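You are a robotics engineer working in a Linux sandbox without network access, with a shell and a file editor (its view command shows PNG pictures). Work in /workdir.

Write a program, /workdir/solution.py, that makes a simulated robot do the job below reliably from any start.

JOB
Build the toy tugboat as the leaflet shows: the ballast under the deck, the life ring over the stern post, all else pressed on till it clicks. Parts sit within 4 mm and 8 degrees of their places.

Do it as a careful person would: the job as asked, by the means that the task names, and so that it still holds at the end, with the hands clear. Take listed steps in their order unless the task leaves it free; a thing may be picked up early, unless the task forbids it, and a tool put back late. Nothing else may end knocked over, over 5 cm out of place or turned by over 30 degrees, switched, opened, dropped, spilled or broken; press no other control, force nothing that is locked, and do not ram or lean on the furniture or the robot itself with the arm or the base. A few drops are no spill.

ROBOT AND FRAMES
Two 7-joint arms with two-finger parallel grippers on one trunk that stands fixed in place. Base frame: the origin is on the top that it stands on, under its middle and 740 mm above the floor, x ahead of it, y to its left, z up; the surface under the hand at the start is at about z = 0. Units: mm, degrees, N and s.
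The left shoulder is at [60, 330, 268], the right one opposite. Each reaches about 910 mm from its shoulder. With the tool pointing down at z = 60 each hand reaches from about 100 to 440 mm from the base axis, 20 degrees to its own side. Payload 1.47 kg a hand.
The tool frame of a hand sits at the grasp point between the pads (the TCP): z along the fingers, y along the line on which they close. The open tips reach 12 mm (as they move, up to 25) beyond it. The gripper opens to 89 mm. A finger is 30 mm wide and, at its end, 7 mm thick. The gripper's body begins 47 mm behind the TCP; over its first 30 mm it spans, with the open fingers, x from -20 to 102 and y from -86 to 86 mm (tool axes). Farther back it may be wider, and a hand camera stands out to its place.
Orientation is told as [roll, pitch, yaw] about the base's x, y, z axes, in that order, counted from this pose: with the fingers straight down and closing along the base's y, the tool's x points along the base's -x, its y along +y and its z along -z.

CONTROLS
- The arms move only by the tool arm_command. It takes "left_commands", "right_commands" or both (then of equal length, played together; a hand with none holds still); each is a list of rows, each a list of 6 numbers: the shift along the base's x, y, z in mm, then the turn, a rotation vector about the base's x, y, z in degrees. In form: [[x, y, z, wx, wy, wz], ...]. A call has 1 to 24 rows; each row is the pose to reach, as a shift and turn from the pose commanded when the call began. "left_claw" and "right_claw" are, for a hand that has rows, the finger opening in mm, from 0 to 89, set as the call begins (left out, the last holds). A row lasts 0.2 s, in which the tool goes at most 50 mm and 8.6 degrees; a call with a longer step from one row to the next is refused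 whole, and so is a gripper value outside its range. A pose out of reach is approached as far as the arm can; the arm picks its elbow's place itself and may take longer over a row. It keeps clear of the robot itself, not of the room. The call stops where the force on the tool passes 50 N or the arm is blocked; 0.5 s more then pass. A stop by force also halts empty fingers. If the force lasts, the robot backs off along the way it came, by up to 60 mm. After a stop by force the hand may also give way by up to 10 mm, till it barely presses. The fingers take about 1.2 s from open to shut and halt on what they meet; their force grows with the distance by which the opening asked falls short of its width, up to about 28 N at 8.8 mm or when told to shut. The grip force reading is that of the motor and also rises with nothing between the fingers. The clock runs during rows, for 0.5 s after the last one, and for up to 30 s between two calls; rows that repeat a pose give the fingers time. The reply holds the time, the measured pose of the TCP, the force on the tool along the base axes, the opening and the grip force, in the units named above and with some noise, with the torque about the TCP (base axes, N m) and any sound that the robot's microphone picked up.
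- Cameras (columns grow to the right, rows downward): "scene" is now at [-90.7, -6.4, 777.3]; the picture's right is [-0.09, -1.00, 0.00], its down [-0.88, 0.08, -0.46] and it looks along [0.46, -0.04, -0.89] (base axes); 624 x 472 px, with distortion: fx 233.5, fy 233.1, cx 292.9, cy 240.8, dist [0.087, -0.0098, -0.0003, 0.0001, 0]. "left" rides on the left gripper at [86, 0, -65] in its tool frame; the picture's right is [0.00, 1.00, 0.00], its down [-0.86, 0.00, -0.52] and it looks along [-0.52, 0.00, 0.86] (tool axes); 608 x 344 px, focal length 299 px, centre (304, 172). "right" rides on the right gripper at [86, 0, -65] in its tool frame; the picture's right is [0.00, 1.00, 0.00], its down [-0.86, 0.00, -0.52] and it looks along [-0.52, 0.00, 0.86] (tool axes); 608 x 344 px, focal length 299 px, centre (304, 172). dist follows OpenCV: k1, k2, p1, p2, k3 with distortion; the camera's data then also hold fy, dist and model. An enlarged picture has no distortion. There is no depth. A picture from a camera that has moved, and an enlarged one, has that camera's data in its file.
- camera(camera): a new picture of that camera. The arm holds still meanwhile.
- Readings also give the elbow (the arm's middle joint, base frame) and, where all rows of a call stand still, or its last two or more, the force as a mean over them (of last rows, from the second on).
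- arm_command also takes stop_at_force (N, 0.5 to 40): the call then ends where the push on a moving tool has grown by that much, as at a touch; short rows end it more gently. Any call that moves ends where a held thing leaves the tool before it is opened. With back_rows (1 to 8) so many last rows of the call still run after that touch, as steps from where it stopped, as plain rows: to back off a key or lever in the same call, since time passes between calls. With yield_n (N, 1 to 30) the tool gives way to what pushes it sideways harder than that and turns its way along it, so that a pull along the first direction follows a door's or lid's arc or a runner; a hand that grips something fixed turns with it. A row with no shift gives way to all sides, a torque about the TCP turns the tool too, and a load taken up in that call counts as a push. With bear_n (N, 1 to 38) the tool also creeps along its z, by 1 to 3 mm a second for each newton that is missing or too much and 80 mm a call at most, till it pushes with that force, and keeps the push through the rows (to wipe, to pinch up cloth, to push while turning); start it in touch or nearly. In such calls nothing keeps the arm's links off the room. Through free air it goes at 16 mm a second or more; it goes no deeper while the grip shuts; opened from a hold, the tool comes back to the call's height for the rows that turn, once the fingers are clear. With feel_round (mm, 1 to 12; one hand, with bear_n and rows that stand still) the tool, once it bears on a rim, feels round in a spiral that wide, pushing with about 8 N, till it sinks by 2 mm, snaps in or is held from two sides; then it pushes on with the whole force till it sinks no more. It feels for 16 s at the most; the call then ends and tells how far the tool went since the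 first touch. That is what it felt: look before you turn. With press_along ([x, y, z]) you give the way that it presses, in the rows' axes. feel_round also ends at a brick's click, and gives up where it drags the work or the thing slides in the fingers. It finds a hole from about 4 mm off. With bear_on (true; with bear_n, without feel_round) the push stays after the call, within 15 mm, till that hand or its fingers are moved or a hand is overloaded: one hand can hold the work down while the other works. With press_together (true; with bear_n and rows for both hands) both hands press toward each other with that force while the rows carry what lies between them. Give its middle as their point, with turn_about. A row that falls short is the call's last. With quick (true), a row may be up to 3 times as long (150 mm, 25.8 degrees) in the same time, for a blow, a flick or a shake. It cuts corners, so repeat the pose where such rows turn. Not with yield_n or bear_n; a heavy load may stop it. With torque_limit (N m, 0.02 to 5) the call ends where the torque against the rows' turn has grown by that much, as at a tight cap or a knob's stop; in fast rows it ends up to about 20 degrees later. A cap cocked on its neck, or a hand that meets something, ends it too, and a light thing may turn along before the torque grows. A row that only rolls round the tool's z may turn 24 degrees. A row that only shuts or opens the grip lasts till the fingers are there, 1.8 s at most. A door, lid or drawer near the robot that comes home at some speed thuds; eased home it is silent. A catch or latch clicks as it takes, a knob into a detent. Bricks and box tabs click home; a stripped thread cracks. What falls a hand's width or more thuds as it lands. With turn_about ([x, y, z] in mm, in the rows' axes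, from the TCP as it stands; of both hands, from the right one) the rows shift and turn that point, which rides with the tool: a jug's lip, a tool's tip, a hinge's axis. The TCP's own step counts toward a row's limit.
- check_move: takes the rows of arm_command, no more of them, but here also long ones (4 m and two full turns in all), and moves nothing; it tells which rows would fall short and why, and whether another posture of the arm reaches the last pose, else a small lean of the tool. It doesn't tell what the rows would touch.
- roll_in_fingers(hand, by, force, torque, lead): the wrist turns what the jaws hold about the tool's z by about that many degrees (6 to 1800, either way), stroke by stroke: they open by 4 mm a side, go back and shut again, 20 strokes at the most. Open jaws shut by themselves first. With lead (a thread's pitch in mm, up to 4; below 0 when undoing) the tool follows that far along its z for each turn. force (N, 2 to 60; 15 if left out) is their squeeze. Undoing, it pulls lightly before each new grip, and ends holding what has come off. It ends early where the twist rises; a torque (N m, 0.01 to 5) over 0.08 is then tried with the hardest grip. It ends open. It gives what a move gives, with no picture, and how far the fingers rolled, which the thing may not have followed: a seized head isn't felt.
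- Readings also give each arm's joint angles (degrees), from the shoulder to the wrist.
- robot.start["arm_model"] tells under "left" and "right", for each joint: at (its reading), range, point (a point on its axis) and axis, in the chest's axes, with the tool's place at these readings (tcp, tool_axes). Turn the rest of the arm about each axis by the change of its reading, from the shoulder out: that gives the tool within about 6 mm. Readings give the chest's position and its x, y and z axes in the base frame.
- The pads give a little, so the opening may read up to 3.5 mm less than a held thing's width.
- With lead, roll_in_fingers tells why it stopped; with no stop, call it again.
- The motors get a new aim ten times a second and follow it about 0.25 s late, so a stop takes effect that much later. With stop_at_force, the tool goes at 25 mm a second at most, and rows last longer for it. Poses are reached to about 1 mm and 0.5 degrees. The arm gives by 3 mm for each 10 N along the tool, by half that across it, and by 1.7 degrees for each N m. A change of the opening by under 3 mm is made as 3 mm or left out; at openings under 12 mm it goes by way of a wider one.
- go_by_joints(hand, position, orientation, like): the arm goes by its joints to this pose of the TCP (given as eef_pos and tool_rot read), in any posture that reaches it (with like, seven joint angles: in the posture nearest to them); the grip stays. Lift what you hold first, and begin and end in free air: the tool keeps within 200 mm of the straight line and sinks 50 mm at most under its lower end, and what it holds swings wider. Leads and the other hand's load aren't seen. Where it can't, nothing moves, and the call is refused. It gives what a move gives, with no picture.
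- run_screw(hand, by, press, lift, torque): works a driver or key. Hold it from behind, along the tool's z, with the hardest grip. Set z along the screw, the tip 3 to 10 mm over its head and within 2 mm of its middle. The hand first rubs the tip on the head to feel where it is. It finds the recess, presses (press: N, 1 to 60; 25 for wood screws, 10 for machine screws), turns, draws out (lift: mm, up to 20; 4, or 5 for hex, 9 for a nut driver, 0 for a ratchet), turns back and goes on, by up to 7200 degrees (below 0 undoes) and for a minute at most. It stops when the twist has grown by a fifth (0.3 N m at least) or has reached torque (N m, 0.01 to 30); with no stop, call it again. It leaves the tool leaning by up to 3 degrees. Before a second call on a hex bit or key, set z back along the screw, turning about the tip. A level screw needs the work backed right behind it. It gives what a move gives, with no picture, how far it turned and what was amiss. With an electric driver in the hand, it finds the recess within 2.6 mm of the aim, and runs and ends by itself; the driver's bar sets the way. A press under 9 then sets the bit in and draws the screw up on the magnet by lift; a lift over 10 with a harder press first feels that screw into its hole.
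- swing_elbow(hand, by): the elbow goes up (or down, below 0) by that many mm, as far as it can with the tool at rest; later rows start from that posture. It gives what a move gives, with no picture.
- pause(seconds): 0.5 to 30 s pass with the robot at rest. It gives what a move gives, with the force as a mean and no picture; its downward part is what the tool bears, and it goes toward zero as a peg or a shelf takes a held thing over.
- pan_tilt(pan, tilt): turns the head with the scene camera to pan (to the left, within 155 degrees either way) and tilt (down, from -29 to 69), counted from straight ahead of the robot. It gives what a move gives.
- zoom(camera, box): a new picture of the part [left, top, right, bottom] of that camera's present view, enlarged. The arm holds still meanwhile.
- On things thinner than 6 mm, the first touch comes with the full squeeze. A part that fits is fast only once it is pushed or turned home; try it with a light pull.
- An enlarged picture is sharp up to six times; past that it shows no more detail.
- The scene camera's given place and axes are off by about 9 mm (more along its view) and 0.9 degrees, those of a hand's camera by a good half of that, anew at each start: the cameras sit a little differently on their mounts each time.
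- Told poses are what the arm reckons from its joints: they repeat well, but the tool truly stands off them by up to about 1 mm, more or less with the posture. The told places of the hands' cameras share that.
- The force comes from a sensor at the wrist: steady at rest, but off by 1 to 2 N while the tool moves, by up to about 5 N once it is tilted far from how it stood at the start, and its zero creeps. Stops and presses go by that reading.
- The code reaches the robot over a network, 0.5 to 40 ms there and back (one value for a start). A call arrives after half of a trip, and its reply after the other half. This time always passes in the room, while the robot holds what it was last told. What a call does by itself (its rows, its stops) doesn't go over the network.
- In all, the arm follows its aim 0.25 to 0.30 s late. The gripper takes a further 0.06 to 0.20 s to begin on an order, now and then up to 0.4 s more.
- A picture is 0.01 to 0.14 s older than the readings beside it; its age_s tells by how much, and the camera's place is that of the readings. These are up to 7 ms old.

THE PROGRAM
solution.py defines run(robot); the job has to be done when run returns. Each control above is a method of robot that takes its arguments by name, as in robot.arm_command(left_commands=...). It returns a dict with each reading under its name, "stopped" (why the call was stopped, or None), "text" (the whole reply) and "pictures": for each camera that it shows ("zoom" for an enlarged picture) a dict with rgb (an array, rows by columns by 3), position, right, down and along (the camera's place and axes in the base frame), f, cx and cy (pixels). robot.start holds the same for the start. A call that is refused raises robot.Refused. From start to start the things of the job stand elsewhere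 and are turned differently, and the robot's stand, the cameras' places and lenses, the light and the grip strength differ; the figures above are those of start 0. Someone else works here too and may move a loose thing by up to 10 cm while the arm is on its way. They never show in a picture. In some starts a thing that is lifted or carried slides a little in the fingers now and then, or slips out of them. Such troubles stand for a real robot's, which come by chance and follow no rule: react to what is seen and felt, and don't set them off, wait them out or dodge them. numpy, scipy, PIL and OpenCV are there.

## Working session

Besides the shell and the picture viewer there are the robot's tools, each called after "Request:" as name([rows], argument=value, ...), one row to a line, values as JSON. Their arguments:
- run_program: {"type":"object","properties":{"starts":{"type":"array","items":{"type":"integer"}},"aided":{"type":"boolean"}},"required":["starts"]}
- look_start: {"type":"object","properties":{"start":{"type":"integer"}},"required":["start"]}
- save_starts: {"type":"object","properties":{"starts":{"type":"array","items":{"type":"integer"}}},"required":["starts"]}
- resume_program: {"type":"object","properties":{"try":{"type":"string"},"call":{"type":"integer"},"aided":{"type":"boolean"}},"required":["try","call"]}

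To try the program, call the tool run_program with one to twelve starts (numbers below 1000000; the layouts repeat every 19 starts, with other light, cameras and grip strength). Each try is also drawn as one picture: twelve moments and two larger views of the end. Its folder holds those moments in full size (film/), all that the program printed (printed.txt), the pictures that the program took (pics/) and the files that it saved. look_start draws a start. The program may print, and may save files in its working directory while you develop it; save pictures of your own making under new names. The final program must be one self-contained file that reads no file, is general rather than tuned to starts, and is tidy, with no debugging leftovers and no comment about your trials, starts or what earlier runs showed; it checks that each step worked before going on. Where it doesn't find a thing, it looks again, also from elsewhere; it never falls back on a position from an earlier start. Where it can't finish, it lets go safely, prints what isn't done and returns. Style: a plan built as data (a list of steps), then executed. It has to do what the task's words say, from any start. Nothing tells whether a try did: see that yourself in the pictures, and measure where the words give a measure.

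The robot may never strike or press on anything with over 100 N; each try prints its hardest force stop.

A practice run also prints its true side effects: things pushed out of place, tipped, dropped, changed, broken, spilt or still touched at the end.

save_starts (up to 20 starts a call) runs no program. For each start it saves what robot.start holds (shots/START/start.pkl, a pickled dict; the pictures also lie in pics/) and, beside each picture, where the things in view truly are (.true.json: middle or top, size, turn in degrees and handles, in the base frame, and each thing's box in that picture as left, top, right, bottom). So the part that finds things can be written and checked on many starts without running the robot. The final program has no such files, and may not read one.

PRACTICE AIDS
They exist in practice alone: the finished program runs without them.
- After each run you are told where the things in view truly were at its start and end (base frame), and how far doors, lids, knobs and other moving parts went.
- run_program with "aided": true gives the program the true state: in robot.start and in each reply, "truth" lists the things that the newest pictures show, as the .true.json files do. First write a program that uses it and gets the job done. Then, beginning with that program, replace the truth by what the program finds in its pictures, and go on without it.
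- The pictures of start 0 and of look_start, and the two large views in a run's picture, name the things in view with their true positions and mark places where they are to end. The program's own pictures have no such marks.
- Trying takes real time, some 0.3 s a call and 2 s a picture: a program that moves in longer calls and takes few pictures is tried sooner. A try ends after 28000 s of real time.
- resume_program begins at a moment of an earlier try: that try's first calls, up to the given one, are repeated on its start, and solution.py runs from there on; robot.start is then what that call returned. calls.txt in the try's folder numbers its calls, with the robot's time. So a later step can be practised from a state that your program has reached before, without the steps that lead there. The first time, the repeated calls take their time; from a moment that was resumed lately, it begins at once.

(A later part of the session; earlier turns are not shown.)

```bash
cd /workdir && wc -l src/*.py && cat build.sh && cat src/60_job.py
```

```text
  177 src/10_geometry.py
   95 src/20_toy.py
  300 src/30_vision.py
   91 src/34_colours.py
   57 src/36_relief.py
   73 src/38_arm.py
  178 src/40_hand.py
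  150 src/42_planning.py
  127 src/50_table.py
  638 src/60_job.py
 1886 total
#!/bin/sh
# usage: build.sh [dev [drops shifts]]
cd /workdir
cat src/[1-6]*.py > solution.py
if [ "$1" = dev ]; then cat dev/dbg.py dev/hooks.py >> solution.py; fi
if [ -n "$2" ]; then echo "NDROP,NSHIFT=$2,$3" >> solution.py; cat dev/faults.py >> solution.py; fi
python3 -c "import solution" && rm -rf __pycache__

# ---------------------------------------------------------------- getting about

PARKED = (380, 80, 350, 0, 0, 0)
LOOKOUTS = [(radius, bearing, 400, 0, -25, 0) for radius, bearing in ((270, 30), (470, -5), (330, -55), (250, -15))]


@dataclass
class Load:
    """A part in a hand; `held` is its pose in the tool's frame and `origin` where it lay."""
    hand: Hand
    part: Thing
    width: float
    held: np.ndarray
    origin: np.ndarray
    misses: int = 0

    @property
    def points(self):
        return carry(self.held, self.part.points)

    @property
    def pose(self):
        return self.hand.pose @ self.held

    def tool_for(self, pose):
        return pose @ inverse(self.held)


class Mover:
    """Takes the hands over the table, one at a time."""

    def __init__(self, robot):
        readings = dict(robot.start)
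        self.hands = [Hand(robot, readings, side) for side in ("left", "right")]
        self.table, self.load = Table(), None
        self.hints = {}    # where to look first for the things that have been lost

    def stance(self, hand, stance):
        """A stance of the left arm as a pose of either hand."""
        return hand.arm.poses(np.multiply(stance, [1, np.sign(hand.arm.foot[1]), 1, 1, 1, 1]))

    def is_parked(self, hand):
        return distance(hand.pose, self.stance(hand, PARKED)) < 30

    def park(self, hand):
        if self.is_parked(hand):
            return
        parked = self.stance(hand, PARKED)
        with suppress(Setback):
            self.travel(hand, parked)
        if not self.is_parked(hand):
            self.step(hand, raised(hand.pose, max(380 - hand.pose[2, 3], 0)), pace=25)
            hand.go_by_joints(parked)
        elif hand.swivel > 25:
            with suppress(Setback):
                hand.go_by_joints(parked)

    def wake(self):
        """Raises the hands and turns their cameras outward."""
        for hand in self.hands:
            first = hand.arm.stances(hand.pose)
            wrist = -hand.arm.axes[0, 2] * hand.joints[6]
            first[3] = wrist + wrap(first[3] - wrist)
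            self.step(hand, raised(hand.pose, max(340 - first[2], 0)), pace=25)
            first[2] = hand.pose[2, 3]
            hand.follow(hand.arm.poses(np.linspace(first, [*first[:3], 0, 0, 0], 200)))

    def clear(self):
        """Takes both hands out of the way."""
        for hand in sorted(self.hands, key=lambda hand: -abs(hand.pose[1, 3])):
            self.park(hand)

    def make_way(self, hand):
        for other in self.hands:
            if other is not hand:
                self.park(other)

    def outline(self, hand, gap=None, load=None):
        """The points of a hand and of what it holds, which may slide a little."""
        gap = min(round(hand.gap if gap is None else gap), 79)
        if load is None:
            load = self.load.points if self.load and self.load.hand is hand else np.zeros((0, 3))
        return np.vstack([finger_points(gap, 1.0)[::5], body_points(gap), load, load + [0, 0, 6]])

    def find_way(self, hand, legs, relief):
        """A way for the first of some legs, if the arm can go them all.

        A leg is the pose at its end, the pose to which the tool sinks from there, and the hand's points."""
        start, marks, ways = hand.pose, [], []
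        for end, goal, points in legs:
            found = routes(hand.arm, start, end, points, relief, self.table.top())[:3]
            way = next((way for way in found if hand.can([*marks, *way[::25], goal])), None)
            if way is None:
                return None
            start, marks, ways = goal, [*marks, *way[::25], goal], [*ways, way]
        return ways[0]

    def go(self, hand, way, end, claw=None):
        """Rises to a way, follows it and sinks to its end."""
        arrived = distance(hand.pose, way[0]) < 3 or not hand.move(way[0], pace=25)["stopped"]
        arrived = arrived and hand.follow(way, claw)
        arrived = arrived and (distance(hand.pose, end) < 3 or not hand.move(end, pace=25)["stopped"])
        self.check_load()
        if not arrived or distance(hand.pose, end) > 6:
            raise Setback(f"the {hand.side} hand fell short of its aim")
        with suppress(Setback):
            hand.lift_elbow()

    def step(self, hand, end, pace):
        """A short, straight move."""
        stopped = hand.move(end, pace)["stopped"]
        self.check_load()
        if stopped or distance(hand.pose, end) > 4:
            raise Setback(f"the {hand.side} hand fell short of its aim")

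    def travel(self, hand, end):
        way = self.find_way(hand, [(end, end, self.outline(hand))], self.table.relief())
        if way is None:
            raise Setback(f"the {hand.side} hand has no free way")
        self.go(hand, way, end)

    def visit(self, hand, poses, costs):
        """Goes to the best of some poses that the hand can get to."""
        self.make_way(hand)
        relief = self.table.relief()
        costs = costs + strain(hand.arm, poses, min(round(hand.gap), 79), relief)
        for pose in poses[np.argsort(costs)[:min(10, np.isfinite(costs).sum())]]:
            way = self.find_way(hand, [(pose, pose, self.outline(hand))], relief)
            if way is not None:
                return self.go(hand, way, pose)
        raise Setback(f"the {hand.side} hand can't get to where it has to")

    def look_at(self, hand, point, reach, twist=0, tilts=(-30, -15, 0), aside=0, leeway=180):
        poses = vantages(hand.arm, point, reach, tilts, aside)
        off = np.abs(wrap(hand.arm.stances(poses)[:, 3] - twist))
        self.visit(hand, poses, np.where(off <= leeway, off / 12, np.inf))

    def hand_for(self, point):
        if self.load:
            return self.load.hand
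        reaches = [np.linalg.norm((point - hand.arm.foot)[:2]) for hand in self.hands]
        costs = [abs(own - 380) + 3 * max(260 - other, 0) + 100 * self.is_parked(hand)
                 for hand, own, other in zip(self.hands, reaches, reaches[::-1])]
        return self.hands[np.argmin(costs)]

    def check_load(self):
        load = self.load
        if load and load.hand.gap < load.width - 4:
            self.load, self.hints[load.part] = None, load.pose
            load.hand.call("pause", seconds=2)
            raise Setback(f"the {load.part.name} slipped out of the fingers")


# ---------------------------------------------------------------- finding things

class Finder(Mover):
    """Keeps what is known of the table true."""

    sights = ()

    def survey(self):
        """Looks over the whole table."""
        sights = []
        for hand in [self.load.hand] if self.load else sorted(self.hands, key=self.is_parked):
            self.make_way(hand)
            self.open_up(hand)
            for stance in LOOKOUTS:
                self.travel(hand, self.stance(hand, stance))
                sights.append(Sight(hand.look()))
        if not self.load:
            self.sights, self.table.unknown = sights, carve(sights)
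        self.table.notice(sights, self.load and self.load.part)
        return sights

    def open_up(self, hand):
        """Takes empty fingers out of the camera's view."""
        if not self.load and hand.gap < 80:
            hand.grip(89)

    def glance(self, point, twist):
        """Looks over the table round a point."""
        hand = self.hand_for(point)
        self.look_at(hand, point * [1, 1, 0], 350, twist, tilts=(-30, -15))
        self.open_up(hand)
        sights = [Sight(hand.look())]
        self.table.notice(sights, self.load and self.load.part)
        return sights

    def search(self, thing):
        """Makes sure that a thing's place is known: looks where it last was, then everywhere."""
        table, hint, examined = self.table, self.hints.get(thing), []
        looks = [] if hint is None else [partial(self.glance, hint[:3, 3], twist) for twist in (0, 90, -90)]
        for look in (*looks, self.survey):
            if thing in table.places:
                return
            sights = look()
            if thing is HULL:
                continue
            table.places.pop(thing, None)
            for lead in table.leads(sights, thing, hint):
                if thing not in table.places and len(examined) < 6 and all(
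                        np.linalg.norm(carry(lead, thing.middle) - middle) > 20 for middle in examined):
                    examined.append(carry(lead, thing.middle))
                    self.examine(thing, lead)
        if thing not in table.places:
            raise Setback(f"the {thing.name} is nowhere to be seen")

    def examine(self, part, lead):
        """Looks from three sides at a part that may lie askew, and notes its place if it is there."""
        table, middle, views = self.table, carry(lead, part.middle), []
        hand = self.hand_for(middle)
        for twist in (-80, 0, 80):
            with suppress(Setback):
                self.look_at(hand, middle, 210, twist, tilts=(-15, 0), leeway=35)
                views.append(hand.look(carry(lead, part.points), 25))
        if len(views) > 1:
            pose, share = measure_freely(views, part, lead, table.around(part), table.floors(part))
            if share > 0.7:
                table.places[part] = pose
                table.faced.discard(part)

    def lose(self, thing, why):
        self.hints[thing] = self.table.places.pop(thing)
        raise Setback(why)

    def hidden_by(self, thing):
        """The shapes that may hide a thing."""
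        return self.table.around(thing) + ([(self.load.part.shape, self.load.pose)] if self.load else [])

    def locate(self, hand, part):
        """Measures a loose part closely from where the hand is, however it lies."""
        table, known = self.table, self.table.places[part]
        sight, guesses = Sight(hand.look()), []
        for _, pose in sight.sightings(part, table.floors(part)):
            if len(guesses) < 5 and all(angle_between(pose, other) > 35 for other in guesses):
                guesses.append(pose)
        view = hand.look(carry(guesses[0] if guesses else known, part.points), 12)
        others = table.around(part)
        fits = [measure_widely(view, part, known, others), *(measure(view, part, guess, others) for guess in guesses)]
        pose, share = fits[0] if fits[0][1] > 0.85 and part in self.hints else likeliest([view], part, fits, others)
        if share < 0.6:
            self.lose(part, f"the {part.name} isn't where it was")
        if distance(pose, known) > 12:
            table.faced.discard(part)
        yaws = range(360) if part.same_at is ANY_WAY else part.same_at
        table.places[part] = min((pose @ level(0, 0, 0, yaw) for yaw in yaws), key=lambda p: angle_between(p, known))
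        table.notice([sight], part)

    def track_boat(self, hand, view=None):
        """Measures the boat anew: in a close picture if that will do, else in one of all of it. Gives that."""
        table = self.table
        boat, known, others = table.model(HULL), table.places[HULL], self.hidden_by(HULL)
        pose, share = measure(view, boat, known, others, 3.0) if view else (known, 0.0)
        if share < 0.75:
            view = hand.look(carry(known, boat.points), 10)
            pose, share = measure_widely(view, boat, known, others)
        if share < 0.65:
            self.lose(HULL, "the hull isn't where it was")
        table.places[HULL] = pose
        return view

    def calibrate(self, side):
        """Finds how a hand's camera sits on its mount, from the hull as seen in four ways."""
        hand = next(hand for hand in self.hands if hand.side == side)
        self.search(HULL)
        hull, views = self.table.places[HULL], []
        for twist, aside in ((-100, 0), (0, -90), (0, 90), (100, 0)):
            self.look_at(hand, carry(hull, HULL.middle), 220, twist, (0,), aside)
            views.append(hand.look(carry(hull, HULL.points), 25))
        hand.mount = np.eye(4)
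        pose, share = fit(views, HULL.shape, level(*hull[:2, 3], 0, yaw_of(hull)), [8, 8, FIXED, FIXED, FIXED, 5],
                          reaches=(16, 12, 8, 5, 3, 2, 1.2, 0.8, 0.6), mount=[4, 4, 4, 0.6, 0.6, 0.6])
        if share < 0.8:
            hand.mount = np.eye(4)
            self.lose(HULL, "the hull didn't show alike from all sides")
        self.table.places[HULL] = pose

    def chart(self):
        """Reads the survey's pictures again, now that the cameras are known."""
        hull = self.table.places[HULL]
        self.table.unknown, self.table.places = carve(self.sights), {HULL: hull}
        self.table.notice(self.sights, HULL)

    def face(self, part):
        """Goes round the sailor till its eyes show, and notes where it looks."""
        table = self.table
        hand = self.hand_for(table.places[part][:3, 3])
        for twist in (0, -70, -140, 70, 140):
            try:
                self.look_at(hand, carry(table.places[part], part.middle), 160, twist, (0, 15, 30), leeway=35)
            except Setback:
                continue
            self.locate(hand, part)
            place = table.places[part]
            yaw = gaze(hand.look(carry(place, part.points), 2), place, table.around(part))
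            if yaw is not None and lean_of(place) < 1:
                table.places[part] = level(*place[:3, 3], yaw)
                return table.faced.add(part)


# ---------------------------------------------------------------- taking and putting

class Builder(Finder):
    """Puts the parts on the boat."""

    def __init__(self, robot):
        super().__init__(robot)
        self.botched = []    # the grasps that came to nothing, as (hand, the tool's pose)

    def goal_sets(self, part, place, mount):
        """Where a part is to go: its seat; failing that, a free spot from which it can be taken better."""
        if mount:
            yield self.table.seats(part)
        spots = self.table.spots(part, place[:3, 3], [hand.arm.foot for hand in self.hands])
        upright = [level(0, 0, 0, yaw) for yaw in range(0, 360, 30)]
        for poses in (upright, [pose for pose in part.lyings if 45 < lean_of(pose) < 135][::2]):
            if spots and poses:
                yield [shifted(pose, (*spot, 0)) for spot in spots for pose in poses]

    def above(self, part, goal):
        """A part's pose over a goal, clear of the boat."""
        lowest = carry(goal, part.points)[:, 2].min()
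        return raised(goal, max(self.table.top() + 6 - lowest, part.entry + 22))
< truncated lines 344-349 >
...+ [grasp.cost for grasp in grasps]
                 + 0.7 * self.is_parked(hand) for hand in self.hands}
        for hand, botched in self.botched:
            costs[hand] += [2 * (distance(take, botched) < 15 and angle_between(take, botched) < 20) for take in takes]
        for goals in self.goal_sets(part, place, mount):
            options = [(*option, hand) for hand in self.hands
                       for option in transfers(hand.arm, grasps, costs[hand], goals, relief)]
            refused = []
            for cost, grasp, goal, hand in sorted(options, key=lambda option: option[0]):
                take, put = place @ grasp.tool, goal @ grasp.tool
                if cost > 22 or len(refused) > 15:
                    break
                if any(hand is other and angle_between(take, a) < 16 and distance(put, b) < 50
                       and angle_between(put, b) < 31 for other, a, b in refused):
                    continue
                self.make_way(hand)
                carried = self.outline(hand, grasp.width, carry(inverse(grasp.tool), part.points))
                way = self.find_way(hand, [(raised(take, 60), take, self.outline(hand, grasp.width)),
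                                           (self.above(part, goal) @ grasp.tool, put, carried)], relief)
                if way is not None:
                    return hand, grasp, way
                refused.append((hand, take, put))
        if part in self.hints:
            self.drag(part)
        self.lose(part, f"no hand can take the {part.name} where it lies")

    def point_at(self, hand, crown, relief):
        """Brings the tips of the shut fingers 45 mm over a point. Gives the pose in which they touch it."""
        twist, tilt = grid(np.arange(-150, 151, 15), (-14, -7, 0, 7, 14, 21, 28)).T
        poses = hand.arm.poses(np.c_[np.tile(hand.arm.stances(frame(crown))[:3], (len(twist), 1)), twist, tilt, 0 * tilt])
        tips = np.c_[np.sign(tilt) * (FINGER_WIDTH / 2 - 1), 0 * tilt, 0 * tilt + finger_reach(0)]
        poses[:, :3, 3] -= (poses[:, :3, :3] @ tips[..., None])[..., 0]
        costs = strain(hand.arm, raised(poses, 1), 0, relief) + np.abs(twist - hand.arm.stances(hand.pose)[3]) / 60
        hand.grip(0)
        self.visit(hand, raised(poses, 45), costs)
        return raised(hand.pose, -45)

    def drag(self, part):
        """Draws a part toward free ground under the finger tips."""
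        place, relief = self.table.places[part], self.table.relief(part)
        points, pulls = carry(place, part.points), np.c_[circle(35, corners=12), np.zeros(12)]
        swept = points + pulls[:, None, None] * np.array([0.3, 0.6, 1])[:, None, None]
        crowding = sum(np.maximum(relief.under(heights, swept) - swept[..., 2], 0).mean((1, 2))
                       for heights in (relief.exact, relief.spread, relief.wide))
        crown = np.r_[carry(place, part.middle)[:2], points[:, 2].max()]
        hand = self.hand_for(crown)
        goal, idle = self.point_at(hand, crown, relief), hand.force
        if hand.touch(raised(goal, -np.ptp(points[:, 2])), pace=2):
            hand.drag(pulls[crowding.argmin()], idle)
        self.withdraw(hand)

    def fetch(self, part, mount):
        table = self.table
        for hand in self.hands:
            if hand.swivel > 75:
                self.park(hand)
        hand, grasp, way = self.choose_grasp(part, mount)
        planned = table.places[part] @ grasp.tool
        self.go(hand, way, raised(planned, 60), grasp.width + OPEN_BY)
        self.locate(hand, part)
        place = table.places[part]
        take = place @ grasp.tool
        if (distance(take, planned) > 15 or angle_between(take, planned) > 20
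                or np.isinf(grasp_strains(hand.arm, [grasp], place, table.relief(part))[0])):
            raise Setback(f"the {part.name} needs another grasp")
        self.botched.append((hand, take))
        self.step(hand, raised(take, 45), pace=15)
        hand.touch(take, pace=2)
        pose, share = measure(hand.look(carry(place, part.points), 8), part, place, table.around(part), 3.0)
        if distance(hand.pose, take) > 2 or share < 0.55 or distance(pose, place) > 3:
            self.withdraw(hand)
            self.lose(part, f"the fingers didn't get round the {part.name}")
        hand.grip(0)
        view = hand.look(carry(place, part.points), 8)
        pose, share = measure(view, part, pose, table.around(part), 2.0)
        if abs(hand.gap - grasp.width) > 1.6 or share < 0.5:
            self.let_go(hand, grasp.width + OPEN_BY)
            self.lose(part, f"the fingers didn't close on the {part.name} as they should")
        self.load = Load(hand, part, grasp.width, inverse(view.tool) @ pose, table.places.pop(part))
        self.step(hand, raised(take, 60), pace=20)

    def withdraw(self, hand):
        hand.move(raised(hand.pose, max(50, self.table.top() + 25 - hand.pose[2, 3])), pace=20)

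    def let_go(self, hand, opening):
        hand.grip(opening)
        self.load = None
        self.withdraw(hand)

    def deliver(self, mount):
        """Takes the load to its seat; failing that, to a free spot or back to where it lay."""
        load, table = self.load, self.table
        hand, part, relief = load.hand, load.part, table.relief()
        grasp = Grasp(inverse(load.held), load.width, 0)
        for goals in chain(self.goal_sets(part, load.pose, mount and load.misses < 3), [[load.origin]]):
            options = transfers(hand.arm, [grasp], np.zeros(1), goals, relief)
            for _, _, goal in sorted(options, key=lambda option: option[0])[:8]:
                end = load.tool_for(self.above(part, goal))
                way = self.find_way(hand, [(end, load.tool_for(goal), self.outline(hand, load.width))], relief)
                if way is not None:
                    self.go(hand, way, end)
                    seated = HULL in table.places and distance(goal, table.seat(part)) < 1
                    return self.insert(inverse(table.places[HULL]) @ goal) if seated else self.put_down(goal)
        raise Setback(f"there is no way on with the {part.name}")

    def follow_slip(self, view):
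        """Measures where the load now sits in the fingers."""
        load = self.load
        pose, share = measure_slip(view, load.part, view.tool @ load.held, self.table.around(load.part))
        if share > 0.6:
            load.held = inverse(view.tool) @ pose

    def put_down(self, goal):
        load = self.load
        hand = load.hand
        self.follow_slip(hand.look(carry(load.pose, load.part.points), 12))
        self.step(hand, load.tool_for(raised(goal, 12)), pace=15)
        hand.touch(load.tool_for(raised(goal, -10)), pace=1)
        self.check_load()
        self.table.places[load.part] = goal
        self.let_go(hand, load.width + OPEN_BY)

    def offset(self, on_hull):
        """Measures the load and what it is to sit on in one picture. Gives how far it is from its seat."""
        load, table = self.load, self.table
        hand, part = load.hand, load.part
        self.check_load()
        view = hand.look(np.vstack([carry(pose, part.points) for pose in (load.pose, table.seat(part))]), 22)
        self.follow_slip(view)
        if part is not DECK:
            self.track_boat(hand, view)
        return (load.pose - table.places[HULL] @ on_hull)[:3, 3]

    def insert(self, on_hull):
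        """Lowers the load onto its seat, presses it home and lets go."""
        load, table = self.load, self.table
        hand, part = load.hand, load.part

        def over_seat(height):
            return load.tool_for(raised(table.places[HULL] @ on_hull, height))

        height, before = load.pose[2, 3] - part.seat[2], table.places[HULL]
        if part is DECK:
            self.step_aside(hand)
        self.follow_slip(hand.look(carry(load.pose, part.points), 12))
        self.track_boat(hand)
        if distance(table.places[HULL], before) > 25 or angle_between(table.places[HULL], before) > 10:
            raise Setback("the hull has been moved")
        self.step(hand, over_seat(height), pace=25)
        self.step(hand, over_seat(part.entry + 10), pace=15)
        if np.linalg.norm(self.offset(on_hull)[:2]) > 6:
            raise Setback("the hull has been moved")
        self.step(hand, over_seat(part.entry + 3), pace=5)
        clicks, idle = hand.clicks, hand.force
        if not self.work_in(on_hull):
            load.misses += 1
            hand.move(raised(hand.pose, part.entry + 10), pace=8)
            self.check_load()
            raise Setback(f"the {part.name} didn't go onto its seat")
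        if part.clicks and hand.clicks <= clicks:
            self.press(hand, idle, (18, 24, 29))
        self.let_go(hand, load.width + 7)
        table.places[part] = table.places[HULL] @ on_hull
        if hand.clicks > clicks:
            table.add_to_boat(part)

    def step_aside(self, hand):
        """Takes the load out of the way between the camera and the hull."""
        sides = np.array([hand.pose @ frame((0, side, 0)) for side in (-70, 70)])
        self.step(hand, sides[np.argmin(strain(hand.arm, sides, self.load.width, self.table.relief()))], pace=40)

    def work_in(self, on_hull):
        """Lowers the load and stirs it where it catches. Gives whether it has come to rest on its seat."""
        hand, radii, lowest = self.load.hand, [0.8, 1.5, 2.2, 3.0], self.load.part.entry + 10
        while radii:
            hand.touch(raised(hand.aim, -lowest - 6))
            *aside, height = self.offset(on_hull)
            if height < 3 or np.hypot(*aside) > 4:
                return abs(height) < 3 and np.hypot(*aside) < 4
            hand.stir(radii[0] if height < lowest - 0.7 else radii.pop(0))
            lowest = min(lowest, height)
        return False

    def press(self, hand, idle, forces):
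        """Pushes harder and harder till it clicks or the fingers slide, then eases off."""
        clicks, height = hand.clicks, hand.pose[2, 3]
        for force in forces:
            hand.bear(force, idle)
            if hand.clicks > clicks or hand.pose[2, 3] < height - 6:
                break
        hand.bear(2, idle)

    def press_from_above(self, hand, part):
        """Presses a part home with the tips of the shut fingers."""
        table = self.table
        crown = carry(table.seat(part), (12, 0, 14) if part is DECK else (0, 0, part.height))
        before, goal = table.places[HULL], self.point_at(hand, crown, table.relief())
        self.check_seat(hand, part)
        goal = table.places[HULL] @ inverse(before) @ goal
        self.step(hand, raised(goal, 8), pace=15)
        clicks, idle = hand.clicks, hand.force
        if hand.touch(raised(goal, -4)):
            self.press(hand, idle, (20, 29, 36, 42, 45))
        self.withdraw(hand)
        self.check_seat(hand, part)
        if hand.clicks <= clicks:
            print(f"The {part.name} made no click.")

    def check_seat(self, hand, part):
        """Makes sure that a part which has been put on the boat shows on its seat."""
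        table = self.table
        on_hull = inverse(table.places[HULL]) @ table.places[part]
        view = self.track_boat(hand)
        table.places[part], share = measure(view, part, table.places[HULL] @ on_hull, table.around(part), 3.0)
        if share < 0.5 or not table.is_seated(part):
            self.lose(part, f"the {part.name} isn't on its seat")

    def secure(self, part):
        """Adds a part that is on its seat to the boat; if it has still to click, presses it home first."""
        seat = self.table.seat(part)
        hand = min(self.hands, key=lambda hand: distance(hand.pose, seat))
        if distance(hand.pose, seat) > 130:
            hand = self.hand_for(seat[:3, 3])
            self.look_at(hand, seat[:3, 3], 200)
        self.check_seat(hand, part)
        if part.clicks:
            self.press_from_above(hand, part)
        self.table.add_to_boat(part)

    def mount(self, part):
        table = self.table
        for turn in range(5):
            self.search(HULL)
            ready = True
            if not self.load:
                self.search(part)
                if table.is_seated(part):
                    return self.secure(part)
                if part is SAILOR and part not in table.faced and lean_of(table.places[part]) < 1:
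                    self.face(part)
                    ready = part in table.faced or turn > 1
                self.fetch(part, ready)
            self.deliver(ready)
            if part in table.mounted:
                return
        raise Setback(f"the {part.name} can't be taken to its seat")

    def inspect(self):
        """Looks at the boat from its sides till every part above the ballast has shown on its seat."""
        table, unseen = self.table, PARTS[1:]
        self.search(HULL)
        hand = self.hand_for(table.places[HULL][:3, 3])
        for twist in (0, -80, 80):
            with suppress(Setback):
                self.look_at(hand, carry(table.places[HULL], (0, 0, 60)), 230, twist, tilts=(15, 25))
            self.open_up(hand)
            view = self.track_boat(hand)
            fits = {part: measure(view, part, table.seat(part), table.around(part), 2.0) for part in unseen}
            unseen = [part for part, (pose, share) in fits.items()
                      if share < 0.7 or distance(pose, table.seat(part)) > 3]
            if not unseen:
                return
        print("Not seen on its seat:", ", ".join(part.name for part in unseen))

    def give_up(self):
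        """Puts down what is in the hand and takes the hands away."""
        with suppress(*TROUBLES):
            if self.load:
                self.deliver(mount=False)
        if self.load:
            hand, width = self.load.hand, self.load.width
            hand.touch(raised(hand.pose, -hand.pose[2, 3]), pace=2)
            self.let_go(hand, width + OPEN_BY)
        with suppress(*TROUBLES):
            self.clear()


# ---------------------------------------------------------------- the plan

TROUBLES = (Setback, ArithmeticError, LookupError, ValueError, RuntimeError, cv2.error)
TRIES = 10
PLAN = [
    (Builder.wake,),
    (Builder.clear,),
    (Builder.survey,),
    (Builder.calibrate, "right"),
    (Builder.calibrate, "left"),
    (Builder.chart,),
    *((Builder.mount, part) for part in PARTS),
    (Builder.inspect,),
    (Builder.clear,),
]


def run(robot):
    builder = Builder(robot)
    for action, *arguments in PLAN:
        for _ in range(TRIES):
            try:
                action(builder, *arguments)
                break
            except TROUBLES as trouble:
                print(f"Setback: {trouble}.")
        else:
            builder.give_up()
            missing = ", ".join(part.name for part in builder.table.missing()) or "nothing"
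            print(f"Gave up at the step '{action.__name__}'. Not on the boat: {missing}.")
            return
    print("The tugboat is built.")
```

```bash
cd /workdir && sed -n 338,352p src/60_job.py; cat src/10_geometry.py src/20_toy.py
```

```text
            for cost, grasp, goal, hand in sorted(options, key=lambda option: option[0]):
                take, put = place @ grasp.tool, goal @ grasp.tool
                if cost > 22 or len(refused) > 15:
                    break
                if any(hand is other and angle_between(take, a) < 16 and distance(put, b) < 50
                       and angle_between(put, b) < 31 for other, a, b in refused):
                    continue
                self.make_way(hand)
                carried = self.outline(hand, grasp.width, carry(inverse(grasp.tool), part.points))
                way = self.find_way(hand, [(raised(take, 60), take, self.outline(hand, grasp.width)),
                                           (self.above(part, goal) @ grasp.tool, put, carried)], relief)
                if way is not None:
                    return hand, grasp, way
                refused.append((hand, take, put))
        if part in self.hints:
"""Builds the toy tugboat as the leaflet shows. Units: mm, degrees, N."""
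from contextlib import suppress
from copy import copy
from dataclasses import dataclass, replace
from functools import cached_property, lru_cache, partial
from itertools import chain, product

import cv2
import numpy as np
from scipy.ndimage import gaussian_filter1d, median_filter
from scipy.spatial import ConvexHull
from scipy.spatial.transform import Rotation


# ---------------------------------------------------------------- geometry

def frame(position=(0, 0, 0), turn=(0, 0, 0)):
    """A 4 x 4 pose from a position and a rotation vector."""
    pose = np.eye(4)
    pose[:3, :3] = Rotation.from_rotvec(np.array(turn, float), degrees=True).as_matrix()
    pose[:3, 3] = position
    return pose


def level(x, y, z, yaw=0.0):
    return frame((x, y, z), (0, 0, yaw))


def inverse(pose):
    return np.linalg.inv(pose)


def carry(pose, points):
    """Points moved by a pose, or by each of many."""
    points = np.asarray(points, float) @ np.swapaxes(pose[..., :3, :3], -1, -2)
    return points + (pose[:3, 3] if pose.ndim == 2 else pose[:, None, :3, 3])


def shifted(pose, shift):
    return frame(shift) @ pose


def raised(pose, height):
    """A pose, or each of many, moved straight up."""
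    return shifted(pose, (0, 0, height))


def turn_of(pose):
    return Rotation.from_matrix(pose[:3, :3]).as_rotvec(degrees=True)


def yaw_of(pose):
    return np.degrees(np.arctan2(pose[1, 0], pose[0, 0]))


def lean_of(pose):
    return np.degrees(np.arccos(np.clip(pose[2, 2], -1, 1)))


def distance(a, b):
    return np.linalg.norm(a[:3, 3] - b[:3, 3])


def angle_between(a, b):
    return np.linalg.norm(turn_of(inverse(a) @ b))


def grid(*axes):
    return np.stack(np.meshgrid(*axes, indexing="ij"), -1).reshape(-1, len(axes)).astype(float)


def unit(vectors):
    return vectors / np.maximum(np.linalg.norm(vectors, axis=-1, keepdims=True), 1e-9)


def circle(radius, x=0.0, corners=24):
    angles = np.arange(corners) * 2 * np.pi / corners
    return np.c_[x + radius * np.cos(angles), radius * np.sin(angles)]


def oblong(length, width, radius, x=0.0, y=0.0):
    arcs = []
    for k, (sx, sy) in enumerate([(1, 1), (-1, 1), (-1, -1), (1, -1)]):
        angles = np.radians(90 * k + np.linspace(0, 90, 4))
        arcs.append(np.c_[x + sx * (length / 2 - radius) + radius * np.cos(angles),
                          y + sy * (width / 2 - radius) + radius * np.sin(angles)])
    return np.vstack(arcs)


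def boat_line(stern, bow, width, shoulder):
    """The plan of hull and deck: a round stern and an elliptic bow."""
    fore, aft = np.radians(np.linspace(-90, 90, 15)), np.radians(np.linspace(90, 270, 11))
    half = width / 2
    return np.vstack([np.c_[shoulder + (bow - shoulder) * np.cos(fore), half * np.sin(fore)],
                      np.c_[stern + half + half * np.cos(aft), half * np.sin(aft)]])


class Solid:
    """A convex body through rings at rising heights. Its outline and its creases show in pictures."""

    def __init__(self, rings, creases=(), outlined=True):
        count, n = len(rings), len(rings[0][0])
        self.points = np.vstack([np.c_[ring, np.full(n, z)] for ring, z in rings])
        grid = self.points.reshape(count, n, 3)
        ahead = np.roll(grid, -1, 1)
        sides = unit(np.cross(ahead[:-1] - grid[1:], ahead[1:] - grid[:-1]).reshape(-1, 3))
        self.normals = np.vstack([sides, [[0, 0, -1], [0, 0, 1]]])
        self.offsets = np.r_[(sides * grid[:-1].reshape(-1, 3)).sum(1), -rings[0][1], rings[-1][1]]
        edges, foot = [], (count - 1) * n
        for j in range(count):
            for i in range(n):
                k = j * n + i
                edges.append((k, j * n + (i + 1) % n, k - n if j else foot,
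                              k if j < count - 1 else foot + 1, j in creases))
                if j < count - 1:
                    edges.append((k, k + n, j * n + (i - 1) % n, k, False))
        self.edges = np.array(edges, int)
        self.outlined = outlined

    def lines(self, eye):
        front = self.normals @ eye > self.offsets
        a, b = front[self.edges[:, 2]], front[self.edges[:, 3]]
        return self.points[self.edges[((a != b) & self.outlined) | ((a | b) & (self.edges[:, 4] > 0)), :2]]

    def moved(self, shift):
        body = copy(self)
        body.points, body.offsets = self.points + shift, self.offsets + self.normals @ shift
        return body

    def hides(self, eye, points, margin):
        room = self.offsets + margin - self.normals @ eye
        rate = (points - eye) @ self.normals.T
        reach = room / np.where(np.abs(rate) < 1e-9, 1e-9, rate)
        return np.where(rate < 0, reach, 0).max(1) < np.minimum(np.where(rate >= 0, reach, 1).min(1), 1)


class Rim:
    """The edge of a hole in a thing's foot or in a face that looks up. A hollow has a floor."""

    def __init__(self, ring, z, floor=None):
        self.points, self.floor = np.c_[ring, np.full(len(ring), z)], floor

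    def lines(self, eye):
        lines = np.stack([self.points, np.roll(self.points, -1, 0)], 1)
        height = self.points[0, 2]
        return lines if (eye[2] > height) == (height > 0) else lines[:0]

    def moved(self, shift):
        return Rim(self.points[:, :2] + shift[:2], self.points[0, 2] + shift[2])

    def shows(self, eye, points):
        """Which points lie in an oblong hollow and are seen through its mouth."""
        low, high = self.points.min(0), self.points.max(0)
        mouth = points + (eye - points) * ((low[2] - points[:, 2:]) / np.maximum(eye[2] - points[:, 2:], 1))
        return (points[:, 2] < low[2]) & np.all([(p[:, :2] > low[:2]) & (p[:, :2] < high[:2])
                                                 for p in (points, mouth)], (0, 2))


def solids(shape):
    return [body for body in shape if isinstance(body, Solid)]


def prism(ring, low, high, **options):
    return Solid([(ring, low), (ring, high)], **options)


def turned(profile, x=0.0, **options):
    return Solid([(circle(radius, x), z) for radius, z in profile], **options)


def peg(radius, low, high, x=0.0):
    return turned([(radius, low), (radius, high - 1.1), (radius - 1.1, high)], x)


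def stud(length, width, low, high, x=0.0):
    return prism(oblong(length, width, 1, x), low, high, creases=(1,))


# ---------------------------------------------------------------- the toy
# A thing's frame lies in the middle of its foot, x toward the bow. The hull's lies under its well.

ONE_WAY, TWO_WAYS, ANY_WAY = (0,), (0, 180), tuple(range(0, 360, 15))
UPRIGHT, ON_END, ON_SIDE, UPSIDE_DOWN = (0, 0, 0), (0, 90, 0), (90, 0, 0), (180, 0, 0)
TRAY_FLOOR = 4.2


@dataclass(frozen=True)
class Grip:
    """An upright strip of a part, from `low` to `high`, on which the pads may close at these yaws."""
    width: float
    low: float
    high: float
    yaws: tuple = ANY_WAY
    x: float = 0.0


@dataclass(frozen=True, eq=False)
class Thing:
    name: str
    shape: list
    tones: tuple
    same_at: tuple = ONE_WAY     # the yaws at which it is the same
    rests: tuple = (UPRIGHT,)    # the turns in which it can lie
    grips: tuple = ()
    seat: tuple = (0, 0, 0)      # its place on the hull
    entry: float = 0.0           # how high above its seat it meets what guides it there
    clicks: bool = True
    motley: float = 0.4          # the share of it that may show other colours than its tones

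    @cached_property
    def points(self):
        return np.vstack([body.points for body in solids(self.shape)])

    @cached_property
    def height(self):
        return self.points[:, 2].max()

    @cached_property
    def middle(self):
        return np.array([0, 0, self.height / 2])

    @cached_property
    def lyings(self):
        """Its poses at rest over the origin, but for those that only repeat another."""
        poses = []
        for rest in self.rests:
            lying = frame(turn=rest) @ frame(-self.middle)
            lying = raised(lying, -carry(lying, self.points)[:, 2].min())
            on_axis = rest in (UPRIGHT, UPSIDE_DOWN)
            span = 360 // len(self.same_at) if on_axis else 360
            poses += [level(0, 0, 0, yaw) @ lying for yaw in range(0, span, 15)]
        return poses


TRAY = Thing("tray", [prism(oblong(230, 170, 13), 0, 11, creases=(1,)),
                      Rim(oblong(223, 163, 10), 11, floor=TRAY_FLOOR)], ("mint",), TWO_WAYS)
HULL = Thing("hull", [prism(boat_line(-96, 100, 84, 11), 33.2, 35.7),
                      prism(boat_line(-94, 98, 82, 11), 0, 33, outlined=False),
                      Rim(oblong(60, 40, 0.05), 35.7, floor=16), peg(6, 35.7, 66, -64), peg(3.9, 35.7, 58, 58)],
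             ("red",), motley=0.7)
BALLAST = Thing("ballast", [Solid([(oblong(56, 36, 0.5), 0), (oblong(58, 38, 1.5), 1), (oblong(58, 38, 1.5), 7.5),
                                   (oblong(56, 36, 0.5), 8.5)]), peg(7, 8.5, 18.5)],
                ("grey",), TWO_WAYS, (UPRIGHT, ON_SIDE, UPSIDE_DOWN),
                (Grip(14, 9.4, 17.5), Grip(38, 1.2, 7.5, TWO_WAYS)), (0, 0, 16), 20, clicks=False)
DECK = Thing("deck", [prism(boat_line(-82, 80, 54, 9), 0, 8.3, creases=(1,)), Rim(circle(6.6, -64), 8.3),
                      Rim(circle(4.5, 58), 8.3), peg(5.9, 8.3, 20, -32), stud(29.6, 21.6, 8.3, 14, 12)],
             ("wood", "pale"), ONE_WAY, (UPRIGHT,),
             (Grip(54, 1, 8.3, TWO_WAYS, -12), Grip(21.6, 9, 14, TWO_WAYS, 12)), (0, 0, 36.2), 30)
FUNNEL = Thing("funnel", [turned([(12, 0), (12, 42.2)], creases=(0,)), peg(8, 42.2, 49), Rim(circle(6.4), 0)],
               ("yellow",), ANY_WAY, (UPRIGHT, ON_END, UPSIDE_DOWN), (Grip(24, 4, 42),), (-32, 0, 45), 12)
CABIN = Thing("cabin", [prism(oblong(48, 42, 4.6), 0, 26, creases=(0, 1)), stud(23.8, 15.7, 26, 32),
                        Rim(oblong(31, 23, 1), 0)],
              ("white",), TWO_WAYS, (UPRIGHT, ON_END, ON_SIDE, UPSIDE_DOWN),
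              (Grip(42, 6, 26, TWO_WAYS), Grip(48, 6, 26, (90, 270))), (12, 0, 45), 6)
SAILOR = Thing("sailor", [turned([(9, 0), (9, 16.8), (5, 22)]), turned([(5, 22), (7, 26), (7, 31)], outlined=False),
                          turned([(7.4, 31), (8.3, 33.3), (7.3, 36)], creases=(2,))],
               ("navy", "white"), ANY_WAY, (UPRIGHT, ON_END), (Grip(18, 4, 16.8),), (58, 0, 45), 13)
RING = Thing("life ring", [turned([(13.8, 0), (16, 2.2), (16, 7.4), (13.8, 9.6)])],
             ("orange",), ANY_WAY, (UPRIGHT,), (Grip(31, 0.9, 7.4),), (-64, 0, 45), 21, clicks=False)
FUNNEL_TOP = Thing("funnel top", [turned([(13, 0), (13, 14)], creases=(1,)), Rim(circle(8.4), 14)],
                   ("black",), ANY_WAY, (UPRIGHT, ON_END), (Grip(25.4, 2, 14),), (-32, 0, 87), 7)
WHEELHOUSE = Thing("wheelhouse", [prism(oblong(36, 34, 3.8), 0, 24, creases=(0, 1)), stud(24, 15.9, 24, 30),
                                  Rim(oblong(25, 17, 1), 0)],
                   ("blue",), TWO_WAYS, (UPRIGHT, ON_END, ON_SIDE, UPSIDE_DOWN),
                   (Grip(34, 6, 24, TWO_WAYS), Grip(36, 6, 24, (90, 270))), (12, 0, 71), 6)
ROOF = Thing("roof", [prism(oblong(44, 40, 6), 0, 9.5, creases=(1,)), peg(3.9, 9.5, 18)],
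             ("red",), TWO_WAYS, (UPRIGHT, ON_END, ON_SIDE),
             (Grip(40, 1.5, 9.5, TWO_WAYS), Grip(44, 1.5, 9.5, (90, 270))), (12, 0, 95), 6)
LAMP = Thing("lamp", [turned([(8, 0), (8, 15.5), (6.6, 20)], creases=(0, 2)), Rim(circle(4.5), 0)],
             ("green",), ANY_WAY, (UPRIGHT, ON_END, UPSIDE_DOWN), (Grip(16, 3, 15.5),), (12, 0, 105), 8)
EYES_AT, EYES_APART = (7.2, 29.0), 44    # the sailor's eyes: their radius and height, and the degrees between them
PARTS = (BALLAST, DECK, FUNNEL, CABIN, SAILOR, RING, FUNNEL_TOP, WHEELHOUSE, ROOF, LAMP)
```

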